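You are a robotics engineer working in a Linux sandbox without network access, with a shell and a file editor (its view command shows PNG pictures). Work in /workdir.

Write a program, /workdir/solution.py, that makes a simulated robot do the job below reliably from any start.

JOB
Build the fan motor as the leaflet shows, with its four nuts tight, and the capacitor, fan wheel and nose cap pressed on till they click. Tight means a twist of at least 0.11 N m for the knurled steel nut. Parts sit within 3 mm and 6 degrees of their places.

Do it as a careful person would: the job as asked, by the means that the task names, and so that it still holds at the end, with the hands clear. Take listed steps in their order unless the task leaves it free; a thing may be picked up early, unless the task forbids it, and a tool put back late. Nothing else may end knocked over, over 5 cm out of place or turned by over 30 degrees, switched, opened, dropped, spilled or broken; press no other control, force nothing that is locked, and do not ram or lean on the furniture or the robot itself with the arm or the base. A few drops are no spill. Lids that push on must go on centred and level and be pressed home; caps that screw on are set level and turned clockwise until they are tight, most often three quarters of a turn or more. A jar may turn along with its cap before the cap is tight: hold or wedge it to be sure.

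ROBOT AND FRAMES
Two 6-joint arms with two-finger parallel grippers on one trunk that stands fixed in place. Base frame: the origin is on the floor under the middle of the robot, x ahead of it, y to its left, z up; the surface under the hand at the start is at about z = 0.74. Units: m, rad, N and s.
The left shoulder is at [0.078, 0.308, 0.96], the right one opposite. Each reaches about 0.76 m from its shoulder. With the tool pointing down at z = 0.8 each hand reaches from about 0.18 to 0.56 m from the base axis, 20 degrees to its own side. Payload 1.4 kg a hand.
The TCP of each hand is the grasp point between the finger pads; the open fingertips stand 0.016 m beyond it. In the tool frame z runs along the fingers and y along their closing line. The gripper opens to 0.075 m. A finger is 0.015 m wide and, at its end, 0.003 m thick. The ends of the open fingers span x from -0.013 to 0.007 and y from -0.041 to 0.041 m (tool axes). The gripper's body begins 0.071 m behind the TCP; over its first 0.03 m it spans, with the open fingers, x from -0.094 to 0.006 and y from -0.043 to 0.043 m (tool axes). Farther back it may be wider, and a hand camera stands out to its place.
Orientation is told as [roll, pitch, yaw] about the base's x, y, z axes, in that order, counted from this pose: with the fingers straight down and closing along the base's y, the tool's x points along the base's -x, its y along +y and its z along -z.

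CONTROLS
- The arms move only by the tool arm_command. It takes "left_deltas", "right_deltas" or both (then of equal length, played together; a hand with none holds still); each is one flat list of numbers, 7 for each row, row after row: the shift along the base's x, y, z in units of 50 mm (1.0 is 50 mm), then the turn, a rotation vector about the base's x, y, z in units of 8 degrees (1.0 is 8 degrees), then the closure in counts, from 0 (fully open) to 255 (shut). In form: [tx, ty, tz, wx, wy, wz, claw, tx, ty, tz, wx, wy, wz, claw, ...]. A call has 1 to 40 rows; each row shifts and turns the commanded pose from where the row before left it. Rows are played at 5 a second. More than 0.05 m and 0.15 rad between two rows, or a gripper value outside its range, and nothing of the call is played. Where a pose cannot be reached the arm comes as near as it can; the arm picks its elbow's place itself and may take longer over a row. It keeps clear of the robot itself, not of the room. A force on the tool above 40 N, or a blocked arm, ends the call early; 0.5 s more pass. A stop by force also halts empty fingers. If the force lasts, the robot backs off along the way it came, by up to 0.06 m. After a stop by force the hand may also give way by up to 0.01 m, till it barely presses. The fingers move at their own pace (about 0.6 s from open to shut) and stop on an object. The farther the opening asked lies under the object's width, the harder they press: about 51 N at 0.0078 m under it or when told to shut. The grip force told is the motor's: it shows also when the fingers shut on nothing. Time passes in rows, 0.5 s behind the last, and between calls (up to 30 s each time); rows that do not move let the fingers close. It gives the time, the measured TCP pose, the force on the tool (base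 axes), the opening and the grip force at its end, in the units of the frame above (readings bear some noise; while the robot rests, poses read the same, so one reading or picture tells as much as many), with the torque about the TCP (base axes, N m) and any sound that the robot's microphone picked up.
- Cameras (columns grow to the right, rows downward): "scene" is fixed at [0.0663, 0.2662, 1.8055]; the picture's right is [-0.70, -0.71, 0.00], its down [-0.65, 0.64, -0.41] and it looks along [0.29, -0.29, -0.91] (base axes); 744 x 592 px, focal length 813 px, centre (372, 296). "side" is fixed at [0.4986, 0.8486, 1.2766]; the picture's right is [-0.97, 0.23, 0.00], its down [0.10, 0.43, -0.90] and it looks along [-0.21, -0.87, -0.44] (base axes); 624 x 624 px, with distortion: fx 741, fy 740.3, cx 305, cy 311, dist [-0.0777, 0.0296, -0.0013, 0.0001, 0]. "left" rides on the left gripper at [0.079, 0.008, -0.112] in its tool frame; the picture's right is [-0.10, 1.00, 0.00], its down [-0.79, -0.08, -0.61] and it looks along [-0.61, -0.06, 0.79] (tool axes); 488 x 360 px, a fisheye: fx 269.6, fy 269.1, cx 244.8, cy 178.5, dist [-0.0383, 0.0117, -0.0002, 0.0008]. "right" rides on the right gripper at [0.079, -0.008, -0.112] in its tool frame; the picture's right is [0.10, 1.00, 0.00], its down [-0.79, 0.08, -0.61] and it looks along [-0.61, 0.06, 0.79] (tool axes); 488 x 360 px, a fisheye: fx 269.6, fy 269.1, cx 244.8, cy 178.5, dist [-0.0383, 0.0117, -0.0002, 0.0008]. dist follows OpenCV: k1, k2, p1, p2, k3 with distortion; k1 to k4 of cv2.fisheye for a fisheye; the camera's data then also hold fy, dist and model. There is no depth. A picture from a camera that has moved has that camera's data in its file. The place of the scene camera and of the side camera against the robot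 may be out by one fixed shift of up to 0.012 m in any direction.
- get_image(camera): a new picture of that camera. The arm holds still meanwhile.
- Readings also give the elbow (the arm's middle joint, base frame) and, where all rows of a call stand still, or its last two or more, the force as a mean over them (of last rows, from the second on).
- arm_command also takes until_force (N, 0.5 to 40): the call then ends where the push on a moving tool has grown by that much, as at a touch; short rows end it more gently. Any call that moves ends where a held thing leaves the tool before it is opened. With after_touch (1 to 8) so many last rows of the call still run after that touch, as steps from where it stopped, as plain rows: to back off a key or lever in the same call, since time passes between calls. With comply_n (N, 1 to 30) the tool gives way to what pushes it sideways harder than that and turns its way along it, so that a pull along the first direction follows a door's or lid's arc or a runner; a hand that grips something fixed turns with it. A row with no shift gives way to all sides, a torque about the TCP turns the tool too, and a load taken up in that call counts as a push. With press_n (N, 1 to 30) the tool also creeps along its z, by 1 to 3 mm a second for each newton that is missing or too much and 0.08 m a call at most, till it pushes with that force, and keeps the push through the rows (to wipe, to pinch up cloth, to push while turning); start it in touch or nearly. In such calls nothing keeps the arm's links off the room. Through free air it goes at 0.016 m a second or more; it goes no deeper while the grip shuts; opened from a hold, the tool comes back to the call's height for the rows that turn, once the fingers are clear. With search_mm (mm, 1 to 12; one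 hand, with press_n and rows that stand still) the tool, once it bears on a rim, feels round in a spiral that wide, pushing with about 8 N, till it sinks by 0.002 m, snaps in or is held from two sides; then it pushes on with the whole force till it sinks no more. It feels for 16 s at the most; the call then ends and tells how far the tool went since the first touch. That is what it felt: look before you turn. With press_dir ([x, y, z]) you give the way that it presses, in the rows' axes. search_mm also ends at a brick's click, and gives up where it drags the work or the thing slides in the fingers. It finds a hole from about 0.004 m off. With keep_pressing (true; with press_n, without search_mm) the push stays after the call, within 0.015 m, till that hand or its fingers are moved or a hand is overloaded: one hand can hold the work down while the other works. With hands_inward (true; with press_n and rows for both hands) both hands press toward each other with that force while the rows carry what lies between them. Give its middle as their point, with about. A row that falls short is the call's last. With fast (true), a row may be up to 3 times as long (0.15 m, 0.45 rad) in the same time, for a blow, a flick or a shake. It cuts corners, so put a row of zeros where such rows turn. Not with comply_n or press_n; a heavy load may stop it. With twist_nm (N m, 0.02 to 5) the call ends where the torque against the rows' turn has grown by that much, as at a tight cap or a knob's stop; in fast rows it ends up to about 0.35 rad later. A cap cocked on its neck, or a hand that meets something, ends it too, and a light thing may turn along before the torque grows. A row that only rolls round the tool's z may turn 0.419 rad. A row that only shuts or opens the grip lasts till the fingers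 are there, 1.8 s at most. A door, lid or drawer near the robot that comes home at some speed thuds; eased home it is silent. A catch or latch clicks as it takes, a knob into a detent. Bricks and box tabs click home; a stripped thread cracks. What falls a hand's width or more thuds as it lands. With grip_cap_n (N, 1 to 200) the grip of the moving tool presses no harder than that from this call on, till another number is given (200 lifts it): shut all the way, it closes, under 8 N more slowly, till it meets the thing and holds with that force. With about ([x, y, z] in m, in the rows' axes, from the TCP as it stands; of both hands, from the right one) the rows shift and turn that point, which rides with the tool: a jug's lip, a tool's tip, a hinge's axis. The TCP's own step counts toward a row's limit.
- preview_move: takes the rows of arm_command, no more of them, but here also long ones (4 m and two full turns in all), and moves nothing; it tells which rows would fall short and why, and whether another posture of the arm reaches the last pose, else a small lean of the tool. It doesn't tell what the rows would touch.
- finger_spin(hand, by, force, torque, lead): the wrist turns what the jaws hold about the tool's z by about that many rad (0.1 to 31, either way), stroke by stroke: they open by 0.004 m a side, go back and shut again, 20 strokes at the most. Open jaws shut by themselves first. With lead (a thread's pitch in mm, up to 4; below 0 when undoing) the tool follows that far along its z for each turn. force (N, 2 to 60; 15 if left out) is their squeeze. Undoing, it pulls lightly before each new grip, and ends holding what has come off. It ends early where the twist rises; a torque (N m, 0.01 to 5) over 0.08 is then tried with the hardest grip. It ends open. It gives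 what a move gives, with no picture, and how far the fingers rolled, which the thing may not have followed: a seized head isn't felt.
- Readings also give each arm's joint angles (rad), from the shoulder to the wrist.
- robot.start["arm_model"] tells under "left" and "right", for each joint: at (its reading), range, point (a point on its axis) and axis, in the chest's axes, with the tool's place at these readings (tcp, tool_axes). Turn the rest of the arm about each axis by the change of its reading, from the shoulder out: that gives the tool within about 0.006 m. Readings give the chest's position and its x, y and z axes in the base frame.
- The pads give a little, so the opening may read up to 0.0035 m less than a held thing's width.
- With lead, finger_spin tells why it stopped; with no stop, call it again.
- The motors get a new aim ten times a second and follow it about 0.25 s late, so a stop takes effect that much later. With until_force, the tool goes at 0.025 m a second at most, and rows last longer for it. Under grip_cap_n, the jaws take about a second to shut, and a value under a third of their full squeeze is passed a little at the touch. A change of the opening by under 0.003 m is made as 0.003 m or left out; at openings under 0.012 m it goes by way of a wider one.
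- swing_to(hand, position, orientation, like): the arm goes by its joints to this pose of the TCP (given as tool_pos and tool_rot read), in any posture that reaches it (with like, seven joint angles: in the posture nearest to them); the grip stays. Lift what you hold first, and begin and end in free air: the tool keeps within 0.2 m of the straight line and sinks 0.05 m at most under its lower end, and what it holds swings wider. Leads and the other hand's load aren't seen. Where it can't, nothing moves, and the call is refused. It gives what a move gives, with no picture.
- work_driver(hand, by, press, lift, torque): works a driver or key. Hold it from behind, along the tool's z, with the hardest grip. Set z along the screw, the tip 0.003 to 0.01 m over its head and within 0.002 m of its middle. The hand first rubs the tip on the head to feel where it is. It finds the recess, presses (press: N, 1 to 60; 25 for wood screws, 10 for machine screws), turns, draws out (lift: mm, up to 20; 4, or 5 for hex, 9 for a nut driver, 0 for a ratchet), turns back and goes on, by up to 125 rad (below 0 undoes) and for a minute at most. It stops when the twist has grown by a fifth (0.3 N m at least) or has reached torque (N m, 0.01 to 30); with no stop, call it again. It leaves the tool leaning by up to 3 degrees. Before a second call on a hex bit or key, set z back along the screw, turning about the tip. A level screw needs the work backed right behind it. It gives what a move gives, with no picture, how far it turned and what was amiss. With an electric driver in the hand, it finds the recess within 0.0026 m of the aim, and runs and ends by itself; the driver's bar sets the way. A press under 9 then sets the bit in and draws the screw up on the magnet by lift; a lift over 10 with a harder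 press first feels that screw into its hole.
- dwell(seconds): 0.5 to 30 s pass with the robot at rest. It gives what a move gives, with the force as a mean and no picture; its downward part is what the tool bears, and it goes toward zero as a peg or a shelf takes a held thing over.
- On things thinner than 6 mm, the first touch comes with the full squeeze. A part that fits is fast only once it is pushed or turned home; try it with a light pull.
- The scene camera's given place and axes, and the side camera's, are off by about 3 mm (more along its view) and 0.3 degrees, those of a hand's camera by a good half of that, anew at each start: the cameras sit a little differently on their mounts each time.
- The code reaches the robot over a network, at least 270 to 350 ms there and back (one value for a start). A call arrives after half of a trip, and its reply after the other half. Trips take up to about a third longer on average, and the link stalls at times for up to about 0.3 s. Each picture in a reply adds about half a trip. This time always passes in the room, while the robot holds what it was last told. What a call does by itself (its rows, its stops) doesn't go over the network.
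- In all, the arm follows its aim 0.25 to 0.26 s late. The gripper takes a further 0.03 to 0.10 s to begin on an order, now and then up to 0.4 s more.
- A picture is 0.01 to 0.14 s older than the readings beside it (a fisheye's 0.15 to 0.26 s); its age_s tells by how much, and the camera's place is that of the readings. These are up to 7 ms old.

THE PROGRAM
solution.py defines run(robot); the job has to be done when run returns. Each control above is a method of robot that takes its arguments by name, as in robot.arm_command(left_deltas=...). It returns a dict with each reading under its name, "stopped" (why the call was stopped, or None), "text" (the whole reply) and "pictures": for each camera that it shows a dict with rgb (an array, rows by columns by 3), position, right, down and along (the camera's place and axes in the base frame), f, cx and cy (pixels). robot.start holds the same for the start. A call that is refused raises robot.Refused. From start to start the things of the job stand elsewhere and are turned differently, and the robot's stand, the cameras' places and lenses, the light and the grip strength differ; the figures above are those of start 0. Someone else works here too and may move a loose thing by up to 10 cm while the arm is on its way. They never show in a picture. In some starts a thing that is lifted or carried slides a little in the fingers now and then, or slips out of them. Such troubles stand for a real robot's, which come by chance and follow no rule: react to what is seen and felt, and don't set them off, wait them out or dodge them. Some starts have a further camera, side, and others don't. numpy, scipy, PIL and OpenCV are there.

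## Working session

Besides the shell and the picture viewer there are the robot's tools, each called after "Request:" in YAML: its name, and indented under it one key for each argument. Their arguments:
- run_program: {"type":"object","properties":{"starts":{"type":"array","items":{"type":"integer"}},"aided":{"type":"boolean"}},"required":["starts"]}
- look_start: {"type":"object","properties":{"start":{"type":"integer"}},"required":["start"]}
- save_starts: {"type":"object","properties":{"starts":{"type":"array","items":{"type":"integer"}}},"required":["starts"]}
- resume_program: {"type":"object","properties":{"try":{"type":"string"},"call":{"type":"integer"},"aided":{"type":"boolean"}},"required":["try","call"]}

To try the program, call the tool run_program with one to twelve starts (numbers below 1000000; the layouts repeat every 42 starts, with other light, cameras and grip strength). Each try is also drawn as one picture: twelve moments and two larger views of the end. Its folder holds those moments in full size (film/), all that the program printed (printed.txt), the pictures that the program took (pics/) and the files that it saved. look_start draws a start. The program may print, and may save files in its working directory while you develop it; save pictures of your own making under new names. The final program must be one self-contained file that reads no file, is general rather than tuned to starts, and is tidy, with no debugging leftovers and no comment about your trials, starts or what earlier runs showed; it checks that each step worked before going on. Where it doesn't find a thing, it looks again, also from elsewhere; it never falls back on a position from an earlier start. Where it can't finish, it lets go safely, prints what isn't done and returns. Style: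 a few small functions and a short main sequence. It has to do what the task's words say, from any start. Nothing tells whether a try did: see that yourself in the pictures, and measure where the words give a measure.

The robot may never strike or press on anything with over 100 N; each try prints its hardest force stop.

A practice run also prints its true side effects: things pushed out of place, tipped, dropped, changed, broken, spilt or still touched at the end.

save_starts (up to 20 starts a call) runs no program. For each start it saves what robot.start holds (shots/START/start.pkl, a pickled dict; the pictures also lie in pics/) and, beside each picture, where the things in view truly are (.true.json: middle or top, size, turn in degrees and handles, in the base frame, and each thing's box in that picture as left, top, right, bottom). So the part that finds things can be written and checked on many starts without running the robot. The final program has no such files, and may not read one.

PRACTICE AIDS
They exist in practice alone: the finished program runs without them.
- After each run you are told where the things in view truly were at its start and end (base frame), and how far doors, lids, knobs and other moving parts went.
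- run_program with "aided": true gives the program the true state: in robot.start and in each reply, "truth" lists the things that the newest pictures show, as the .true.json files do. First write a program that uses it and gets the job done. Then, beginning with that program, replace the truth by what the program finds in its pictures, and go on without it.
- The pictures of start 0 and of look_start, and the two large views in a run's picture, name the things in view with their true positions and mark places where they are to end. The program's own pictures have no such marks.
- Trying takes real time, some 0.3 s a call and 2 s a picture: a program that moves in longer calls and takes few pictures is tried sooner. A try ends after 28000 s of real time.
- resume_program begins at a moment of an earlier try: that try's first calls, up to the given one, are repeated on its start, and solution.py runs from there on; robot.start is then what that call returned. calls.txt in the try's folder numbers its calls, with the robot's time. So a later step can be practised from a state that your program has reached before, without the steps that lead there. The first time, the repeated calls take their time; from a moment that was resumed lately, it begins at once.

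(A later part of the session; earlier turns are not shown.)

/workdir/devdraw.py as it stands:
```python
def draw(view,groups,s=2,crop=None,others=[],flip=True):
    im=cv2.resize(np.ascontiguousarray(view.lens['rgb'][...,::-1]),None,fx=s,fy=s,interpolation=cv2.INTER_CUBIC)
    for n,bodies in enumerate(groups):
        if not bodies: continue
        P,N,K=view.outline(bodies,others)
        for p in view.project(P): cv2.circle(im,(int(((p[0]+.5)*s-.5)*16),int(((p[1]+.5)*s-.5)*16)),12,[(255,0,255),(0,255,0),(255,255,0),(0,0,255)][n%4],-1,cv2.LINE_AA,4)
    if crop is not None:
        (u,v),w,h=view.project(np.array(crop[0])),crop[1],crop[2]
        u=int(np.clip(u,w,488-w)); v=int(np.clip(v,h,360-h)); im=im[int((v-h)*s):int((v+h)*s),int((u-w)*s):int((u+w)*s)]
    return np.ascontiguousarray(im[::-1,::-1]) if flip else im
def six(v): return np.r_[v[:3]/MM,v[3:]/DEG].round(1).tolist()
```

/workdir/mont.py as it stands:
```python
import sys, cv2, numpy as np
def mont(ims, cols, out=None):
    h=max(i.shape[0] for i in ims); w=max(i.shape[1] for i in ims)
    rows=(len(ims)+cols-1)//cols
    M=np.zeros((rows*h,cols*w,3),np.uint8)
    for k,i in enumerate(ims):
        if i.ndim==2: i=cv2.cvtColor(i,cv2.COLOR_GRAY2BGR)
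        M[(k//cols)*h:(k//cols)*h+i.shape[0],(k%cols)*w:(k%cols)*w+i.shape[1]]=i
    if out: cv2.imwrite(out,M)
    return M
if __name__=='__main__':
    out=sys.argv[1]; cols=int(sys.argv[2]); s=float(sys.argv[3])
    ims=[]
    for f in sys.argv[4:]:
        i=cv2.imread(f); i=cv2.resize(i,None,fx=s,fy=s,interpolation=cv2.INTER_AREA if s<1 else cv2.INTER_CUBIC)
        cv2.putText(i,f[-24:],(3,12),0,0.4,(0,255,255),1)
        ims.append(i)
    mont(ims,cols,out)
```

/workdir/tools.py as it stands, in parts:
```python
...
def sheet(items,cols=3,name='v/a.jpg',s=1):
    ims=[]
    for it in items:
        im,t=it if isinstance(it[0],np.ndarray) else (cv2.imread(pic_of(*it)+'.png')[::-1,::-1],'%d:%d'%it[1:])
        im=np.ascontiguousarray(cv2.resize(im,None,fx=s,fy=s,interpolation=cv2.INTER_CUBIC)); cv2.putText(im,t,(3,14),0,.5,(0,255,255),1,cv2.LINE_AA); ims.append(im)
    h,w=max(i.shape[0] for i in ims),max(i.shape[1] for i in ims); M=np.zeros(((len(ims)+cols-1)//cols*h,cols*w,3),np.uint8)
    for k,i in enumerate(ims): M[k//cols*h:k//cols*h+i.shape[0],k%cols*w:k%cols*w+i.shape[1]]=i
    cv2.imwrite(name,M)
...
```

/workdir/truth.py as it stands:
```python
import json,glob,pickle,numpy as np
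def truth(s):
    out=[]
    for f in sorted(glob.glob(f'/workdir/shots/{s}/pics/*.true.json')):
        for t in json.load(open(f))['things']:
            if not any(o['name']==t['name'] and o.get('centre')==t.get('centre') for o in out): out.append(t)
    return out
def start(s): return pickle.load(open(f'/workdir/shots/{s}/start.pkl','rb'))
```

```bash
cd /workdir
for s in 65 81 69; do echo == $s; grep -E "=====|TROUBLE|arc |tug|seated|nut turned" runs/037_start$s/log.txt | awk '/===== 11nut/{p=1} p' | cut -c1-170 | head -70; done
```

```text
== 65
===== 11nut
  nut turned [1.7, -0.6, 3.8, 0.2, -0.3, -45.5] [-7.2 -1.6  1.5]
  tug 3.8 [2.0, -3.2, 2.1, 0.8, 1.0, -0.3] [-8.7  1.2 -7. ]
  seated q 0.63 n 51 lift 4.2 [0.1, -0.0, 1.7, 0.1, -0.3, 0.0] []
  arc 10 right head 45 lean 0 q [0.3, 1.1, -0.8, 1.3, 0.0, -0.5] right head -89 lean 0 q [0.1, 0.8, -0.4, 1.1, 0.0, 1.7]
  seated q 0.50 n 51 lift 4.6 [-0.1, 0.1, 2.1, 0.2, -0.1, 0.0] []
  seated q 0.56 n 54 lift 3.7 [0.0, -0.1, 1.2, 0.1, 0.2, 0.0] []
  seated q 0.52 n 55 lift 2.9 [0.2, -0.2, 0.4, 0.3, -0.2, 0.0] []
  seated q 0.55 n 54 lift 2.6 [0.1, -0.1, 0.1, 0.3, -0.4, 0.0] []
  seated q 0.55 n 54 lift 1.6 [-0.1, -0.0, -0.9, 0.1, -0.2, -0.0] []
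  seated q 0.63 n 55 lift 0.7 [0.0, -0.2, -1.8, 0.3, -0.0, 0.0] []
===== 12nut
  nut turned [-0.2, -0.3, 3.5, 0.3, 0.0, -45.5] [-7.3 -3.5  5.6]
  tug 4.4 [-1.6, 4.2, 1.7, -0.3, -0.2, -0.4] [ 3.1 -2.4 -6. ]
  seated q 0.55 n 52 lift 4.6 [0.0, 0.1, 2.1, -0.1, -0.5, -0.0] []
  arc 9 right head 44 lean 20 q [0.4, 0.6, 0.0, 0.7, 0.2, -0.4] right head -75 lean 20 q [0.4, 0.8, -0.3, 1.2, -0.3, 1.8]
  seated q 0.61 n 53 lift 4.4 [-0.1, 0.1, 1.9, 0.2, -0.2, -0.0] []
  seated q 0.56 n 59 lift 4.0 [0.1, -0.1, 1.5, -0.6, 0.2, -0.1] []
  seated q 0.62 n 60 lift 3.2 [0.1, -0.1, 0.7, -0.8, 0.2, 0.0] []
  seated q 0.53 n 59 lift 2.9 [0.1, -0.1, 0.4, -0.4, 0.2, -0.0] []
  seated q 0.59 n 59 lift 2.2 [0.1, -0.1, -0.3, -0.5, 0.4, 0.1] []
TROUBLE the fingers slipped off a nut call 561
  arc 9 right head 44 lean 20 q [0.4, 0.6, -0.0, 0.7, 0.2, -0.4] right head -75 lean 20 q [0.4, 0.8, -0.3, 1.2, -0.3, 1.8]
  seated q 0.03 n 56 lift 0.4 [0.0, -0.1, -2.1, 0.1, -0.1, -0.0] []
TROUBLE the nut is not in its seat call 572
  nut turned [2.1, 0.5, 2.1, -0.2, -0.1, -45.6] [-6.2 -4.1  0.7]
  tug 8.3 [-3.3, 7.7, 4.2, 0.1, 0.1, 0.0] [ 3.3  0.1 -1.4]
  nut turned [0.9, 0.9, 2.1, 0.4, -0.1, -45.1] [-4.1 -3.7 -0.3]
  tug 8.6 [-3.5, 7.8, 3.4, -0.0, 0.2, 0.5] [-0.7 -1.  -2.7]
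  nut turned [1.4, 1.3, 2.1, 0.2, -0.1, -45.1] [-4.3 -2.9  0.2]
  tug 9.1 [-4.0, 8.2, 2.9, 0.0, 0.1, 0.6] [ 0.7 -1.1 -1.7]
  nut turned [0.4, 0.9, 1.9, 0.3, 0.0, -45.2] [ 0.6  0.4 -0.6]
  tug 8.9 [-4.4, 7.7, 2.4, 0.2, 0.2, 0.3] [ 0.1 -1.1 -3.6]
  nut turned [2.1, 1.6, 2.3, 0.7, -0.0, -45.1] [-4.  -3.1  1.1]
  tug 8.2 [-3.4, 7.4, 2.9, -0.0, 0.3, 0.4] [-2.6 -2.9 -2.3]
  nut turned [0.8, 0.9, 2.2, 0.4, -0.1, -45.2] [-6.8 -3.3  0. ]
  tug 7.9 [-3.5, 7.1, 2.0, 0.1, 0.2, 0.4] [ 1.2 -1.3 -2.4]
  nut turned [0.7, 0.4, 2.2, 0.1, -0.1, -45.1] [-4.8 -3.4 -0.4]
  tug 8.1 [-4.7, 6.6, 2.7, 0.0, 0.2, 0.5] [ 0.1 -1.4 -2.2]
  nut turned [0.0, 1.4, 1.7, 0.5, -0.2, -45.2] [-4.2 -2.6  0.8]
  tug 7.7 [-3.5, 6.9, 3.2, 0.2, 0.0, 0.4] [ 2.   0.4 -2.5]
TROUBLE a nut does not go on its stud call 685
  nut turned [1.4, -0.6, 2.5, -0.0, -0.4, -45.4] [-3.  -1.1  0.6]
  tug 6.5 [-3.8, 5.3, 3.5, -0.1, 0.2, 0.1] [-0.5 -0.9 -2.8]
  nut turned [0.5, 1.2, 2.0, 0.1, 0.3, -45.3] [-5.6 -2.5 -0.4]
  tug 8.8 [-4.8, 7.4, 2.8, 0.1, 0.3, 0.3] [-2.5 -2.8 -1.4]
  nut turned [0.6, 0.8, 1.6, 0.1, 0.0, -45.6] [-6.2 -4.5 -0.3]
  tug 8.5 [-3.7, 7.6, 3.3, 0.0, -0.0, 0.3] [ 2.2  0.2 -0.6]
  nut turned [0.6, -0.1, 1.3, 0.1, 0.0, -45.7] [-8.2 -3.7  0. ]
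  tug 7.0 [-3.6, 6.0, 3.1, -0.0, 0.2, 0.0] [ 2.2  0.3 -1.5]
  nut turned [0.3, 0.8, 2.3, 0.1, 0.3, -45.5] [-6.8 -3.2 -0.8]
  tug 8.1 [-3.3, 7.4, 4.4, 0.2, 0.1, 0.1] [-1.9 -0.7 -1.3]
  nut turned [0.7, 1.2, 2.5, 0.0, 0.2, -45.6] [-5.7 -3.1 -0.1]
  tug 7.8 [-4.6, 6.3, 3.8, -0.2, 0.1, 0.3] [-0.1 -0.7 -1.2]
  nut turned [0.3, 1.8, 1.9, -0.1, -0.0, -45.5] [-5.6 -3.   0.4]
  tug 8.3 [-5.1, 6.5, 2.7, -0.1, 0.2, 0.2] [-0.2  0.4 -2.2]
  nut turned [-1.2, 1.1, -0.2, 0.4, 0.4, -45.7] [ 5.7  2.8 -0.6]
  tug 8.6 [-4.1, 7.5, 2.1, 0.0, -0.1, 0.3] [ 5.   2.7 -1.4]
TROUBLE a nut does not go on its stud call 788
  nut turned [-0.9, -0.6, 0.5, 0.0, 0.3, -45.2] [-1.8 -0.7 -1.7]
  tug 6.6 [-3.6, 5.5, 3.1, -0.2, -0.0, 0.4] [ 5.9  1.1 -1.3]
  nut turned [-0.5, 1.6, 0.5, 0.1, 0.1, -44.9] [-4.7 -2.3  0.1]
  tug 7.9 [-4.2, 6.6, 2.1, 0.0, 0.1, 0.5] [ 2.   0.  -3.2]
  nut turned [-2.2, 2.2, -0.6, -0.0, 0.5, -45.1] [ 5.2  2.9 -0.6]
  tug 8.5 [-4.7, 7.0, 2.5, 0.1, 0.0, 0.2] [ 6.   1.6 -0.2]
  nut turned [-1.1, 0.6, 1.3, 0.2, -0.2, -45.3] [ 5.   2.5 -0.1]
  tug 7.7 [-5.0, 5.8, 3.8, 0.1, 0.1, 0.4] [ 6.8  2.3 -0.3]
  nut turned [-2.4, 2.3, 0.4, 0.2, 0.2, -44.9] [ 1.3 -0.6 -0.4]
  tug 8.4 [-3.8, 7.5, 3.4, 0.2, -0.1, 0.4] [ 5.3  1.6 -0.8]
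  nut turned [-1.8, 0.4, 1.0, -0.0, 0.4, -45.0] [-4.4 -0.4 -0.7]
== 81
===== 11nut
  nut turned [2.0, 0.2, 4.4, 0.1, -0.6, -45.5] [-0.6  0.9  6.5]
  tug 2.8 [1.9, -2.1, 1.1, 0.6, 0.6, -0.0] [-11.8  -2.9  -5.8]
  seated q 0.58 n 34 lift 5.1 [-0.0, -0.1, 2.6, 0.0, 0.0, 0.0] []
  arc 7 right head 105 lean 25 q [0.4, 0.8, -0.4, 1.2, 0.4, -1.5] right head 15 lean 25 q [0.5, 0.6, -0.0, 0.6, -0.1, 0.2]
  seated q 0.58 n 59 lift 3.8 [0.1, 0.0, 1.3, -0.3, -0.0, 0.0] []
  seated q 0.61 n 61 lift 3.0 [0.1, -0.0, 0.5, 0.6, 0.6, -0.0] []
  seated q 0.58 n 60 lift 2.6 [0.1, -0.1, 0.1, 0.6, 0.1, -0.0] []
  seated q 0.58 n 61 lift 2.1 [0.2, -0.0, -0.4, 0.5, 0.4, -0.0] []
  seated q 0.57 n 60 lift 1.4 [-0.2, -0.1, -1.1, 0.4, 0.0, -0.0] []
  seated q 0.59 n 61 lift 0.8 [-0.0, -0.1, -1.7, 0.6, -0.4, -0.0] []
  seated q 0.61 n 64 lift 0.2 [0.0, -0.1, -2.3, 0.6, 0.0, 0.0] []
  seated q 0.62 n 61 lift -0.2 [-0.1, -0.1, -2.7, 0.4, -0.1, -0.0] []
  seated q 0.63 n 54 lift -0.8 [-0.0, -0.2, -3.3, 0.7, 0.2, -0.0] []
===== 12nut
  nut turned [0.1, 0.7, 4.3, 0.5, -0.1, -45.2] [-1.7 -1.8  3.8]
  tug 4.2 [-2.9, 3.1, 1.2, -0.7, -0.2, -0.4] [ 7.8  0.1 -3.8]
  seated q 0.63 n 52 lift 4.5 [-0.0, -0.3, 2.0, -0.1, -0.4, -0.0] []
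  arc 11 left head 29 lean 25 q [-0.8, 0.9, -0.5, 1.0, 0.4, -1.2] left head -120 lean 25 q [-0.7, 0.9, -0.5, 1.1, -0.4, 1.5]
  seated q 0.58 n 57 lift 4.7 [0.2, -0.2, 2.2, -0.4, 0.2, -0.0] []
  seated q 0.57 n 62 lift 3.8 [0.1, -0.1, 1.3, -0.5, 0.9, 0.0] []
  seated q 0.61 n 63 lift 2.8 [0.1, -0.1, 0.3, -0.5, 0.6, -0.0] []
  seated q 0.58 n 64 lift 1.7 [0.1, -0.1, -0.8, -0.6, 0.7, -0.0] []
  seated q 0.65 n 58 lift 0.9 [0.1, -0.3, -1.6, -0.4, 0.8, -0.0] []
===== 13nut
  nut turned [-2.3, 2.0, 5.4, -0.2, 0.3, -45.1] [-4.8 -4.6  2.9]
  tug 2.4 [0.4, 2.3, 2.0, -1.3, 1.0, -0.0] [-8.7 -8.4 -6.5]
  seated q 0.69 n 50 lift 4.4 [0.2, -0.3, 1.9, 0.2, 0.2, 0.0] []
  arc 11 right head 104 lean 10 q [0.6, 1.0, -0.8, 1.3, 0.2, -1.3] right head -45 lean 10 q [0.6, 1.1, -0.8, 1.4, -0.2, 1.3]
  seated q 0.62 n 55 lift 3.7 [0.2, 0.0, 1.2, 0.1, -0.2, 0.0] []
  seated q 0.57 n 63 lift 2.6 [0.0, -0.1, 0.1, 1.1, 0.1, 0.1] []
TROUBLE the arm does not get there call 694
  arc 11 right head 104 lean 10 q [0.6, 1.1, -0.8, 1.4, 0.2, -1.3] right head -45 lean 10 q [0.6, 1.1, -0.8, 1.4, -0.2, 1.3]
  seated q 0.63 n 53 lift 2.3 [0.2, 0.0, -0.2, -0.0, -0.1, 0.0] []
  seated q 0.65 n 60 lift 1.4 [0.1, -0.1, -1.1, -0.3, 0.1, -0.0] []
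  seated q 0.60 n 59 lift 0.2 [0.1, -0.1, -2.3, -0.2, 0.2, -0.0] []
  seated q 0.21 n 66 lift 1.5 [-0.3, -0.1, -1.0, -0.1, -0.4, 0.0] []
TROUBLE the fingers slipped off a nut call 761
  arc 11 right head 105 lean 10 q [0.6, 1.1, -0.8, 1.4, 0.2, -1.3] right head -44 lean 10 q [0.6, 1.1, -0.8, 1.4, -0.2, 1.3]
  seated q 0.62 n 54 lift -0.5 [0.4, 0.1, -3.0, -0.3, 0.1, -0.0] []
TROUBLE the fingers slipped off a nut call 787
  arc 11 right head 105 lean 10 q [0.6, 1.1, -0.8, 1.4, 0.2, -1.3] right head -44 lean 10 q [0.6, 1.1, -0.8, 1.4, -0.2, 1.3]
  seated q 0.11 n 54 lift 1.4 [0.1, 0.0, -1.1, 0.0, -0.1, 0.0] []
TROUBLE the arm does not get there call 802
  arc 11 right head 105 lean 10 q [0.6, 1.1, -0.8, 1.4, 0.2, -1.3] right head -44 lean 10 q [0.5, 1.1, -0.8, 1.4, -0.2, 1.3]
  seated q 0.10 n 56 lift 3.3 [0.0, 0.0, 0.8, 0.1, 0.0, -0.0] []
TROUBLE the arm does not get there call 814
  arc 11 right head 105 lean 10 q [0.6, 1.1, -0.8, 1.4, 0.2, -1.3] right head -44 lean 10 q [0.5, 1.1, -0.8, 1.4, -0.2, 1.3]
  seated q 0.13 n 55 lift 1.2 [0.2, 0.1, -1.3, 0.1, 0.1, 0.0] []
TROUBLE the arm does not get there call 826
  arc 11 right head 105 lean 10 q [0.6, 1.1, -0.8, 1.4, 0.2, -1.3] right head -44 lean 10 q [0.5, 1.1, -0.8, 1.4, -0.2, 1.3]
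  seated q 0.11 n 55 lift 2.9 [0.0, 0.0, 0.4, -0.0, -0.0, -0.0] []
TROUBLE the arm does not get there call 838
===== 14nut
  nut turned [7.9, 2.7, 4.2, 1.3, -1.5, -45.7] [-2.2 -4.4  4.6]
  tug 4.5 [0.1, -4.5, 2.6, 0.3, -0.8, -0.6] [ 4.3  3.7 -1. ]
  seated q 0.34 n 56 lift 0.8 [-0.1, -0.2, -1.7, 0.1, -0.3, 0.0] []
  arc 11 right head 120 lean 25 q [0.4, 0.7, -0.2, 1.2, 0.4, -1.7] right head -29 lean 25 q [0.6, 0.6, 0.0, 0.8, -0.4, 1.0]
  seated q 0.21 n 57 lift -0.5 [-0.1, -0.1, -3.0, 0.1, -0.0, -0.0] []
TROUBLE the arm does not get there call 877
  arc 11 right head 120 lean 25 q [0.4, 0.7, -0.2, 1.2, 0.4, -1.7] right head -29 lean 25 q [0.6, 0.6, 0.0, 0.8, -0.4, 1.0]
  seated q 0.14 n 58 lift 1.7 [0.1, 0.1, -0.8, 0.0, -0.0, -0.0] []
TROUBLE a nut came off its stud call 888
== 69
===== 11nut
  nut turned [-0.0, 2.8, 4.4, 0.6, 0.3, -45.1] [-9.  -5.4 -1.1]
  tug 3.9 [1.3, -3.7, 1.9, 0.1, 1.0, 0.3] [-8.1 -1.6 -7.7]
  seated q 0.56 n 57 lift 4.4 [0.1, -0.2, 1.9, 0.4, -0.7, -0.0] []
  arc 6 right head 90 lean 40 q [0.4, 1.1, -0.8, 1.0, 0.6, -1.1] right head 15 lean 40 q [0.5, 0.8, -0.1, 0.3, -0.2, 0.3]
  seated q 0.57 n 57 lift 4.6 [0.2, 0.0, 2.1, 0.3, -0.1, 0.0] []
  seated q 0.49 n 57 lift 4.3 [0.2, -0.1, 1.8, 1.2, 0.2, -0.1] []
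  seated q 0.48 n 58 lift 4.0 [0.2, -0.1, 1.5, -0.5, -0.1, -0.0] []
  seated q 0.57 n 58 lift 3.5 [0.2, -0.1, 1.0, -0.6, 0.5, 0.0] []
  seated q 0.53 n 60 lift 2.9 [0.1, -0.1, 0.4, -0.8, 0.4, -0.0] []
  seated q 0.53 n 57 lift 2.4 [-0.0, -0.1, -0.1, -0.3, 0.3, -0.0] []
  seated q 0.59 n 60 lift 1.9 [0.1, -0.0, -0.6, -0.3, 0.6, -0.0] []
  seated q 0.55 n 57 lift 1.2 [0.1, -0.1, -1.3, 0.1, 0.7, -0.0] []
  seated q 0.62 n 60 lift 0.9 [0.1, -0.1, -1.6, -0.7, 0.1, -0.1] []
  seated q 0.54 n 60 lift 0.4 [0.3, -0.1, -2.1, -0.7, 0.2, -0.0] []
===== 12nut
  nut turned [1.4, 0.0, 4.6, -0.2, -0.1, -45.3] [-2.1  0.9  1.7]
  tug 1.8 [-0.1, 1.8, 1.7, -0.7, -0.7, -0.4] [ 1.2 -2.  -6. ]
  seated q 0.62 n 52 lift 4.6 [0.1, -0.0, 2.1, 0.0, -0.0, -0.0] []
  arc 10 left head 30 lean 30 q [-0.6, 1.0, -0.6, 1.0, 0.4, -1.1] left head -104 lean 30 q [-0.4, 1.1, -0.8, 1.2, -0.6, 1.3]
  seated q 0.63 n 59 lift 4.8 [0.0, -0.1, 2.3, 0.2, -0.3, -0.0] []
  seated q 0.67 n 61 lift 4.1 [0.0, -0.0, 1.6, -0.2, 0.8, -0.0] []
  seated q 0.63 n 58 lift 3.1 [0.1, -0.2, 0.6, -0.5, 0.9, -0.0] []
  seated q 0.64 n 62 lift 2.2 [0.0, -0.2, -0.3, -0.4, 1.1, -0.0] []
  seated q 0.66 n 63 lift 1.2 [0.0, -0.1, -1.3, -0.4, 0.8, -0.0] []
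  seated q 0.68 n 61 lift 0.3 [0.0, -0.2, -2.2, -0.3, 0.5, -0.0] []
===== 13nut
  nut turned [1.0, 1.6, 3.8, 0.2, 0.0, -44.8] [-4.   1.4  3.5]
  tug 4.3 [2.2, 3.6, 1.6, -0.0, 0.6, -0.3] [-3.7 -1.4 -2. ]
  seated q 0.65 n 55 lift 4.6 [0.0, 0.0, 2.1, -0.6, 0.0, 0.0] []
  arc 6 left head -14 lean 35 q [-0.5, 0.8, -0.3, 0.4, 0.1, -0.2] left head -89 lean 35 q [-0.4, 1.1, -1.0, 1.1, -0.6, 1.1]
  seated q 0.68 n 59 lift 4.6 [0.0, 0.0, 2.1, 0.2, 0.9, 0.0] []
  seated q 0.70 n 62 lift 4.2 [0.0, 0.0, 1.7, 0.3, 0.9, 0.0] []
  seated q 0.68 n 58 lift 3.7 [-0.0, 0.1, 1.2, 0.6, 0.8, 0.0] []
  seated q 0.66 n 59 lift 3.3 [-0.0, 0.1, 0.8, 0.6, 0.8, 0.0] []
  seated q 0.71 n 58 lift 2.7 [-0.0, 0.1, 0.2, 0.5, 0.8, 0.0] []
  seated q 0.65 n 59 lift 2.3 [0.0, 0.1, -0.2, 0.3, 0.8, 0.0] []
  seated q 0.63 n 60 lift 1.8 [-0.0, 0.1, -0.7, 0.3, 0.7, 0.0] []
  seated q 0.62 n 59 lift 1.4 [-0.0, 0.1, -1.1, 0.5, 0.7, 0.0] []
  seated q 0.67 n 59 lift 0.8 [-0.0, 0.1, -1.7, 0.3, 0.9, 0.0] []
  seated q 0.67 n 59 lift 0.3 [-0.1, 0.0, -2.2, 0.2, 0.8, 0.0] []
===== 14nut
  nut turned [2.1, 1.6, 4.2, 0.3, -0.8, -45.1] [-1.8 -2.   3.5]
  tug 2.7 [0.8, -2.6, 2.0, 0.7, -1.3, -0.3] [ 8.3  6.  -3.5]
  seated q 0.60 n 57 lift 4.8 [0.0, 0.1, 2.3, -0.1, -0.0, -0.0] []
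  arc 11 right head 104 lean 30 q [0.4, 1.1, -0.9, 1.2, 0.5, -1.3] right head -45 lean 30 q [0.6, 1.1, -0.9, 1.2, -0.5, 1.5]
  seated q 0.53 n 57 lift 4.7 [-0.1, -0.0, 2.2, 0.7, -0.2, 0.0] []
  seated q 0.63 n 59 lift 3.5 [0.1, 0.0, 1.0, 0.5, 0.5, -0.0] []
  seated q 0.59 n 61 lift 2.6 [0.1, -0.0, 0.1, 0.6, -0.0, 0.0] []
  seated q 0.60 n 62 lift 1.8 [0.1, -0.0, -0.7, -0.7, 0.0, -0.0] []
  seated q 0.62 n 62 lift 0.7 [0.0, -0.0, -1.8, -0.1, -0.3, 0.0] []
===== 15wheel
```

```bash
cd /workdir && awk '/===== 12nut/{p=1} p' runs/037_start65/log.txt | awk '/arc 9/{p=1} p' | cut -c1-150 | head -62; echo; awk '/===== 13nut/{p=1} p' runs/037_start81/log.txt | awk '/arc 11/{p=1} p' | cut -c1-150 | head -100
```

```text
  arc 9 right head 44 lean 20 q [0.4, 0.6, 0.0, 0.7, 0.2, -0.4] right head -75 lean 20 q [0.4, 0.8, -0.3, 1.2, -0.3, 1.8]
   cross ends [16.2 12.8] margin 2.0 top 0.159
   look q 0.52 n 1248 [-0.6, -0.3, -0.4, -0.1, -0.1, -0.2]
   settle [-0.3, -0.3, 0.5] lead [-0.1  0.1  0.1 -0.3  0.4 -0.1]
   look q 0.52 n 1301 [-0.5, 0.4, -0.2, -0.0, -0.1, -0.1]
   motor q 0.48 n 907 [-0.2, 0.1, -0.0, 0.0, -0.0, 0.1] [-0.2, -0.2, -0.0, 0.0, -0.0, -0.3]
  seated q 0.61 n 53 lift 4.4 [-0.1, 0.1, 1.9, 0.2, -0.2, -0.0] []
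   settle [-0.3, 0.0, -1.0] lead [-0.1  0.2  0.  -0.2  0.3 -0.1]
  stroke 0 lift 4.14 Mz 0.07 0 [-0.7, 0.5, 1.1] [5.4 2.5 5.6] gap 13.8 
  stroke 1 lift 3.89 Mz 0.09 0 [-0.8, -0.1, -0.2] [-8.5 -4.6  1.1] gap 13.0 
  stroke 2 lift 3.64 Mz 0.08 0 [-0.1, -1.1, -0.4] [-8.1 -3.9  0. ] gap 13.8 
   look q 0.51 n 1331 [0.5, -0.3, 0.0, -0.1, 0.1, -0.1]
   motor q 0.50 n 983 [0.2, 0.1, 0.0, -0.0, 0.0, -0.5] [-0.3, -0.1, -0.0, 0.0, -0.0, -0.2]
  seated q 0.56 n 59 lift 4.0 [0.1, -0.1, 1.5, -0.6, 0.2, -0.1] []
   settle [-0.1, -0.9, -0.3] lead [-0.1  0.1  0.3 -0.4  0.2 -0.2]
  stroke 3 lift 3.73 Mz 0.07 0 [0.2, -0.4, 0.3] [-7.8 -4.3  1.1] gap 13.2 
  stroke 4 lift 3.48 Mz 0.06 0 [0.4, -1.1, -0.9] [-8.1 -3.8 -0.3] gap 13.2 
  stroke 5 lift 3.23 Mz 0.04 0 [0.2, -0.1, -0.7] [-7.8 -4.   0.4] gap 14.0 
   look q 0.53 n 1315 [0.5, -0.9, 0.2, -0.1, 0.1, 0.0]
   motor q 0.51 n 985 [0.1, -0.0, 0.0, -0.0, 0.0, -0.0] [-0.2, -0.0, -0.0, 0.0, -0.0, -0.7]
  seated q 0.62 n 60 lift 3.2 [0.1, -0.1, 0.7, -0.8, 0.2, 0.0] []
   settle [0.4, 1.0, 0.7] lead [-0.   0.3 -0.1 -0.1  0.3 -0.2]
  stroke 6 lift 2.94 Mz 0.04 0 [0.5, 0.1, -0.1] [-2.2 -1.   0. ] gap 13.2 
  stroke 7 lift 2.69 Mz 0.09 0 [0.4, -0.3, -0.9] [5.5 2.8 3.2] gap 13.0 
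  stroke 8 lift 2.44 Mz 0.07 0 [-0.1, -1.1, -1.3] [-8.9 -5.2 -0.5] gap 13.0 
   look q 0.54 n 1326 [0.1, -0.6, 0.1, -0.0, -0.0, -0.0]
   motor q 0.52 n 979 [0.0, -0.1, 0.0, -0.0, -0.0, 0.1] [-0.1, -0.0, -0.0, 0.0, -0.0, -0.7]
  seated q 0.53 n 59 lift 2.9 [0.1, -0.1, 0.4, -0.4, 0.2, -0.0] []
   settle [-0.9, -0.1, -0.5] lead [-0.   0.2  0.  -0.1  0.3 -0.2]
  stroke 9 lift 2.67 Mz 0.04 0 [0.2, -0.7, -0.1] [-6.9 -2.9  2.4] gap 13.2 
  stroke 10 lift 2.42 Mz 0.07 0 [-0.3, -0.5, -0.9] [-9.  -5.  -0.5] gap 13.2 
  stroke 11 lift 2.17 Mz 0.03 0 [-0.7, -0.5, -1.2] [-6.9 -4.   0.7] gap 13.0 
   look q 0.54 n 1342 [0.4, -0.7, -0.4, -0.0, 0.0, -0.0]
   motor q 0.53 n 999 [0.0, -0.0, -0.0, -0.0, -0.0, 0.1] [-0.1, -0.1, -0.0, 0.0, -0.0, -0.6]
  seated q 0.59 n 59 lift 2.2 [0.1, -0.1, -0.3, -0.5, 0.4, 0.1] []
   settle [-0.1, -1.1, -0.1] lead [-0.   0.  -0.   0.   0.4 -0.3]
  stroke 12 lift 1.98 Mz 0.1 0 [-0.3, 0.6, 0.4] [-6.3 -3.4  1.3] gap 13.2 
  stroke 13 lift 1.73 Mz 0.7 0 [18.2, -9.7, 8.7] [ 0.8  0.8 11.2] gap 14.7 
  stroke 14 lift 1.48 Mz 0.03 0 [0.8, 0.2, -0.3] [-6.4 -4.   0. ] gap 0.0 
TROUBLE the fingers slipped off a nut call 561
CHECKPOINT trouble561 call 561 t 1317.8 real 2725 cpu 273
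  arc 9 right head 44 lean 20 q [0.4, 0.6, -0.0, 0.7, 0.2, -0.4] right head -75 lean 20 q [0.4, 0.8, -0.3, 1.2, -0.3, 1.8]
   cross ends [14.3 12.8] margin 2.0 top 0.156
   look q 0.28 n 1243 [0.0, -0.0, 0.2, -0.0, -0.0, -0.1]
   settle [0.6, 0.5, 0.2] lead [-0.1 -0.   0.3 -0.4  0.3 -0.4]
   look q 0.26 n 1311 [-0.2, -0.2, -0.3, -0.1, -0.1, -0.0]
   look q 0.26 n 1313 [-0.1, -0.1, -0.2, -0.1, -0.0, -0.1]
   motor q 0.14 n 918 [-0.5, -0.1, -0.0, -0.0, -0.0, 0.0] [-0.1, -0.2, -0.0, 0.0, -0.0, -0.5]
  seated q 0.03 n 56 lift 0.4 [0.0, -0.1, -2.1, 0.1, -0.1, -0.0] []
TROUBLE the nut is not in its seat call 572
CHECKPOINT trouble572 call 572 t 1333.8 real 2746 cpu 275
   cross ends [ 6.6 20. ] margin 2.0 top 0.180
   look q 0.37 n 1172 [0.5, -1.4, 0.2, -0.1, -0.1, -0.1]
   cross ends [20. 20.] margin 2.0 top 0.180
   look q 0.37 n 1071 [-0.2, 1.1, 0.0, 0.0, 0.0, 0.1]
  again none q 0.71
MOVE seat 4.6 nut at [-188.0, 93.0, 8.0] tilt 0 yaw 0 right head 75 lean 25 q [0.7, 0.4, 0.7, 0.1, 0.3, -0.5] -> right head 29 lean 25 q [0.4, 0.5, 0.
   cross ends [20.  16.3] margin 2.0 top 0.180
   look q 0.46 n 335 [-0.9, 0.6, -0.1, -0.0, 0.1, 0.1]
  refit nut q 0.53 n 52 [-0.2, 0.1, 0.0, 0.0, 0.0, 0.1]
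  other   own 0.45
  ends nut 0.45 17.5 | 0.37 14.6 |

  arc 11 right head 104 lean 10 q [0.6, 1.0, -0.8, 1.3, 0.2, -1.3] right head -45 lean 10 q [0.6, 1.1, -0.8, 1.4, -0.2, 1.3]
   cross ends [14.2  9.2] margin 0.2 top -1.000
   look q 0.41 n 1085 [2.6, 1.4, 2.0, 0.5, -0.1, -0.1]
   settle [-0.2, -0.3, 1.9] lead [ 0.   0.1  0.1 -0.1  0.1  0.2]
   look q 0.49 n 1159 [1.9, 2.0, 1.1, 0.1, -0.3, -0.0]
   motor q 0.48 n 817 [0.1, 0.2, -0.0, -0.0, 0.0, 0.2] [-0.4, 1.0, -0.0, 0.0, -0.0, -0.3]
  seated q 0.62 n 55 lift 3.7 [0.2, 0.0, 1.2, 0.1, -0.2, 0.0] []
   settle [0.6, -0.4, -0.4] lead [-0.  -0.3  1.1 -0.6 -0.1  0.3]
  stroke 0 lift 3.36 Mz 0.02 0 [0.5, 0.3, -0.1] [2.7 2.8 4.3] gap 13.9 
  stroke 1 lift 3.04 Mz 0.07 0 [-0.3, 1.8, -2.4] [-10.1  -5.    0.1] gap 13.3 
  stroke 2 lift 2.73 Mz 0.06 0 [-1.0, 3.2, -2.2] [-11.8  -5.6  -0.6] gap 13.6 
   look q 0.57 n 1025 [5.1, -2.1, -0.1, -0.0, -0.3, -0.2]
   motor q 0.54 n 714 [0.2, 0.1, -0.0, -0.0, 0.0, 0.0] [-0.3, 1.2, -0.0, -0.0, -0.0, -0.1]
  seated q 0.57 n 63 lift 2.6 [0.0, -0.1, 0.1, 1.1, 0.1, 0.1] []
   settle [-4.6, 2.2, 0.9] lead [-0.1  0.6 -0.9  0.1 -0.5 -0.2]
TROUBLE the arm does not get there call 694
CHECKPOINT trouble694 call 694 t 1640.3 real 3799 cpu 354
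  arc 11 right head 104 lean 10 q [0.6, 1.1, -0.8, 1.4, 0.2, -1.3] right head -45 lean 10 q [0.6, 1.1, -0.8, 1.4, -0.2, 1.3]
   cross ends [6.3 9.5] margin 2.2 top -1.000
   look q 0.52 n 1104 [3.1, 2.1, 1.8, 0.5, -0.0, -0.1]
   settle [0.7, 0.3, -0.3] lead [ 0.1  0.1  0.3 -0.   0.1  0.2]
   look q 0.53 n 1134 [1.8, 0.3, 0.3, 0.2, 0.1, -0.1]
   motor q 0.54 n 801 [0.2, 0.1, -0.0, -0.0, 0.0, 0.1] [-0.1, 1.2, -0.0, -0.0, -0.0, -0.1]
  seated q 0.63 n 53 lift 2.3 [0.2, 0.0, -0.2, -0.0, -0.1, 0.0] []
   settle [0.4, -0.6, -0.2] lead [ 0.1 -0.2  1.  -0.5  0.1  0.2]
  stroke 0 lift 2.00 Mz 0.04 0 [2.0, -1.6, 0.1] [ 1.  -0.1  3.8] gap 12.9 
  stroke 1 lift 1.68 Mz 0.07 0 [0.1, 0.7, -2.6] [-6.1 -4.5  0.2] gap 13.6 
  stroke 2 lift 1.37 Mz 0.04 0 [0.2, 0.7, -2.4] [-9.3 -6.   0.4] gap 13.3 
   look q 0.50 n 1237 [0.8, -0.1, 0.7, 0.3, -0.1, -0.1]
   motor q 0.50 n 906 [-0.0, -0.0, -0.0, -0.0, -0.0, 0.5] [0.1, 1.4, -0.0, -0.0, -0.0, 0.0]
  seated q 0.65 n 60 lift 1.4 [0.1, -0.1, -1.1, -0.3, 0.1, -0.0] []
   settle [0.5, -0.8, -0.7] lead [ 0.1 -0.   0.2 -0.4  0.1  0. ]
  stroke 3 lift 1.05 Mz 0.05 0 [1.3, -0.3, 1.1] [-1.7 -1.3  1. ] gap 13.6 
  stroke 4 lift 0.74 Mz 0.07 0 [0.4, 0.5, 0.5] [1.4 0.2 0.2] gap 13.9 
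  stroke 4 lift 0.74 Mz 0.05 1 [0.5, 0.9, -0.1] [-11.1  -8.6   0.6] gap 13.9 
  stroke 4 lift 0.74 Mz 0.07 2 [0.6, 0.9, 0.2] [-3.9 -3.2  0.6] gap 13.9 
  stroke 4 lift 0.74 Mz 0.03 3 [0.8, 0.2, 0.4] [10.7  6.4  3.4] gap 13.9 
  stroke 4 lift 0.74 Mz 0.04 4 [0.9, 1.3, -0.3] [-9.  -6.3  0.4] gap 13.9 
  stroke 5 lift 0.43 Mz 0.04 0 [0.3, 0.8, -1.3] [-6.7 -5.9 -0.3] gap 13.3 
  stroke 5 lift 0.43 Mz 0.07 1 [0.3, 0.9, -1.2] [ 0.7 -0.7 -0.2] gap 13.3 
  stroke 5 lift 0.43 Mz 0.06 2 [0.4, 0.2, -1.5] [-8.3 -6.4  0.4] gap 13.3 
  stroke 5 lift 0.43 Mz 0.1 3 [0.7, 0.9, -1.7] [-3.2 -2.5 -0.4] gap 13.3 
  stroke 5 lift 0.43 Mz 0.05 4 [0.8, 0.7, -1.4] [5.7 2.5 0.9] gap 13.3 
   look q 0.52 n 1237 [-0.3, 1.4, 1.0, 0.3, -0.2, 0.0]
   motor q 0.51 n 917 [-0.1, -0.1, -0.0, -0.0, -0.0, 0.2] [0.0, 1.3, -0.0, -0.0, -0.0, 0.5]
  seated q 0.60 n 59 lift 0.2 [0.1, -0.1, -2.3, -0.2, 0.2, -0.0] []
   settle [0.9, 0.4, 0.7] lead [-0.  -0.5  1.2 -1.   0.4 -0.2]
  stroke 6 lift -0.09 Mz 0.03 0 [1.1, 0.9, -0.1] [-11.2  -7.2   0.3] gap 13.6 
  stroke 6 lift -0.09 Mz 0.05 1 [1.0, 1.2, 0.3] [7.5 4.6 4.2] gap 13.3 
  stroke 6 lift -0.09 Mz 0.07 2 [2.1, -0.1, -0.1] [-2.2 -2.1  1.9] gap 13.3 
  stroke 6 lift -0.09 Mz 0.06 3 [2.1, -0.8, -0.4] [-0.1 -0.8  3.3] gap 13.3 
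  stroke 6 lift -0.09 Mz 0.03 4 [1.9, -1.3, -0.1] [-3.1 -2.   0.6] gap 13.3 
  stroke 7 lift -0.40 Mz 0.0 0 [0.8, 0.5, -1.4] [-3.8 -2.8 -0.4] gap 13.6 
  stroke 7 lift -0.40 Mz 0.04 1 [1.1, 0.6, -1.6] [-8.6 -5.5  0.8] gap 13.6 
  stroke 7 lift -0.40 Mz 0.08 2 [2.0, -0.3, -1.4] [-7.6 -4.5  0.4] gap 13.6 
  stroke 7 lift -0.40 Mz 0.1 3 [2.0, 0.1, -1.4] [-8.5 -5.4 -0.1] gap 13.6 
  stroke 7 lift -0.40 Mz 0.06 4 [1.4, 0.3, -1.2] [-7.5 -4.6 -0.2] gap 13.3 
  stroke 8 lift -0.71 Mz 0.05 0 [0.6, 0.9, -0.5] [6.7 4.3 1.6] gap 13.9 
  stroke 8 lift -0.71 Mz 0.07 1 [0.9, 1.1, -1.1] [-11.7  -7.5  -0.2] gap 13.9 
  stroke 8 lift -0.71 Mz 0.08 2 [1.9, -0.6, -1.0] [-0.2  0.3  0.2] gap 13.9 
  stroke 8 lift -0.71 Mz 0.06 3 [2.1, -0.1, -1.0] [-1.9 -0.6 -0.8] gap 13.9 
  stroke 8 lift -0.71 Mz 0.05 4 [2.0, -1.0, -1.1] [-6.4 -3.9  0.1] gap 13.9 
   look q 0.26 n 1134 [3.2, -3.0, 0.4, -0.2, -0.3, -0.3]
   look q 0.27 n 1127 [3.4, -3.0, 0.4, -0.1, -0.3, -0.3]
   motor q 0.17 n 811 [0.2, -0.1, 0.0, -0.0, -0.0, -0.0] [-0.0, 1.2, -0.0, -0.0, -0.0, 0.7]
  seated q 0.21 n 66 lift 1.5 [-0.3, -0.1, -1.0, -0.1, -0.4, 0.0] []
   settle [2.5, 0.5, 0.3] lead [-0.  -0.1  0.4 -2.1 -0.5 -0.3]
  stroke 9 lift 1.15 Mz 0.15 0 [1.8, 0.2, -0.5] [-9.6 -4.2 -0.3] gap 13.6 
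  stroke 10 lift 0.84 Mz 0.04 0 [7.8, 12.8, 0.2] [-10.7  -4.1  -1. ] gap 0.0 
  stroke 10 lift 0.84 Mz 0.05 1 [11.7, 11.0, 1.1] [-0.4  2.7  0.1] gap 0.0 
  stroke 10 lift 0.84 Mz 0.04 2 [14.6, 9.0, 1.2] [1.8 0.1 0.8] gap 0.0 
  stroke 10 lift 0.84 Mz -0.01 3 [14.1, 6.9, 0.4] [-9.2 -5.7 -1.2] gap 0.0 
  stroke 10 lift 0.84 Mz 0.03 4 [12.2, 5.5, -0.6] [-3.2 -1.7 -2.6] gap 0.0 
TROUBLE the fingers slipped off a nut call 761
CHECKPOINT trouble761 call 761 t 1805.5 real 4738 cpu 364
  arc 11 right head 105 lean 10 q [0.6, 1.1, -0.8, 1.4, 0.2, -1.3] right head -44 lean 10 q [0.6, 1.1, -0.8, 1.4, -0.2, 1.3]
   cross ends [16.4  9.3] margin -2.8 top -1.000
   look q 0.27 n 1082 [1.1, 2.6, 1.2, 0.6, -0.5, -0.1]
   look q 0.39 n 1079 [3.2, 0.6, 2.5, 0.4, -0.3, -0.3]
   settle [-0.4, -0.8, -0.3] lead [-0.   0.5 -0.7  0.2  0.1  0.1]
   look q 0.40 n 1142 [0.7, 0.5, 0.1, -0.0, 0.1, -0.0]
   motor q 0.35 n 805 [0.1, 0.0, -0.0, -0.0, 0.0, -0.5] [-0.0, 1.2, -0.0, -0.0, -0.0, 0.7]
  seated q 0.62 n 54 lift -0.5 [0.4, 0.1, -3.0, -0.3, 0.1, -0.0] []
   settle [-1.5, -0.1, 0.0] lead [ 0.   0.6 -0.7  0.4  0.1 -0. ]
  stroke 0 lift -0.79 Mz 0.22 0 [2.0, 1.1, 0.4] [-6.4 -4.8  0.4] gap 13.6 
  stroke 0 lift -0.79 Mz 0.23 1 [2.5, 1.1, 0.3] [-3.  -4.1 -0.2] gap 13.3 
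  stroke 0 lift -0.79 Mz 0.1 2 [2.3, 0.5, 0.0] [-7.2 -5.7  0.1] gap 13.9 
  stroke 0 lift -0.79 Mz 0.14 3 [2.6, -0.7, 0.3] [8.8 6.3 3.7] gap 13.9 
  stroke 0 lift -0.79 Mz 0.2 4 [3.0, -1.2, -0.0] [-6.9 -4.  -0.5] gap 13.9 
  stroke 1 lift -1.11 Mz 0.05 0 [-1.8, 13.6, 0.1] [-7.5 -1.4  0.6] gap 0.0 
  stroke 1 lift -1.11 Mz 0.01 1 [2.0, 11.0, 0.3] [-2.3  0.3  1.1] gap 0.0 
  stroke 1 lift -1.11 Mz 0.04 2 [4.1, 7.1, 0.2] [-7.8 -4.9 -0.1] gap 0.0 
  stroke 1 lift -1.11 Mz 0.04 3 [5.5, 4.0, 0.4] [3.6 2.1 0.2] gap 0.0 
  stroke 1 lift -1.11 Mz 0.05 4 [4.7, 1.2, -0.5] [-8.7 -6.6 -1.3] gap 0.0 
TROUBLE the fingers slipped off a nut call 787
CHECKPOINT trouble787 call 787 t 1861.6 real 4984 cpu 372
  arc 11 right head 105 lean 10 q [0.6, 1.1, -0.8, 1.4, 0.2, -1.3] right head -44 lean 10 q [0.6, 1.1, -0.8, 1.4, -0.2, 1.3]
   cross ends [15.3  9.3] margin -3.3 top -1.000
   look q 0.29 n 1051 [2.1, -1.6, 1.4, 0.2, -0.2, -0.3]
   settle [0.3, 0.7, 0.5] lead [-0.  -0.1  0.1  0.   0.2 -0.4]
```

```bash
cd /workdir && sed -n 548,573p runs/037_start65/calls.txt | tr '\n' ';'; python3 - <<'E'
from dev import *
sheet([('037',65,c) for c in (545,555,567,572)]+[('037',81,c) for c in (690,736,750,768)],4,s=0.95)
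E
```

```text
548 1267.7 s arm_command;549 1272.2 s arm_command;550 1276.6 s arm_command;551 1281.1 s arm_command;552 1285.7 s arm_command;553 1290.2 s arm_command;554 1290.5 s get_image;555 1293.2 s arm_command;556 1295.0 s arm_command;557 1299.6 s arm_command;558 1304.0 s arm_command;559 1308.7 s arm_command;560 1313.2 s arm_command;561 1317.8 s arm_command;562 1318.8 s swing_to;563 1319.9 s swing_to;564 1320.9 s swing_to;565 1322.1 s arm_command;566 1323.8 s arm_command;567 1325.8 s arm_command;568 1331.2 s arm_command;569 1331.6 s get_image;570 1333.8 s arm_command;571 1334.2 s get_image;572 1335.0 s get_image;573 1336.5 s swing_to;
```

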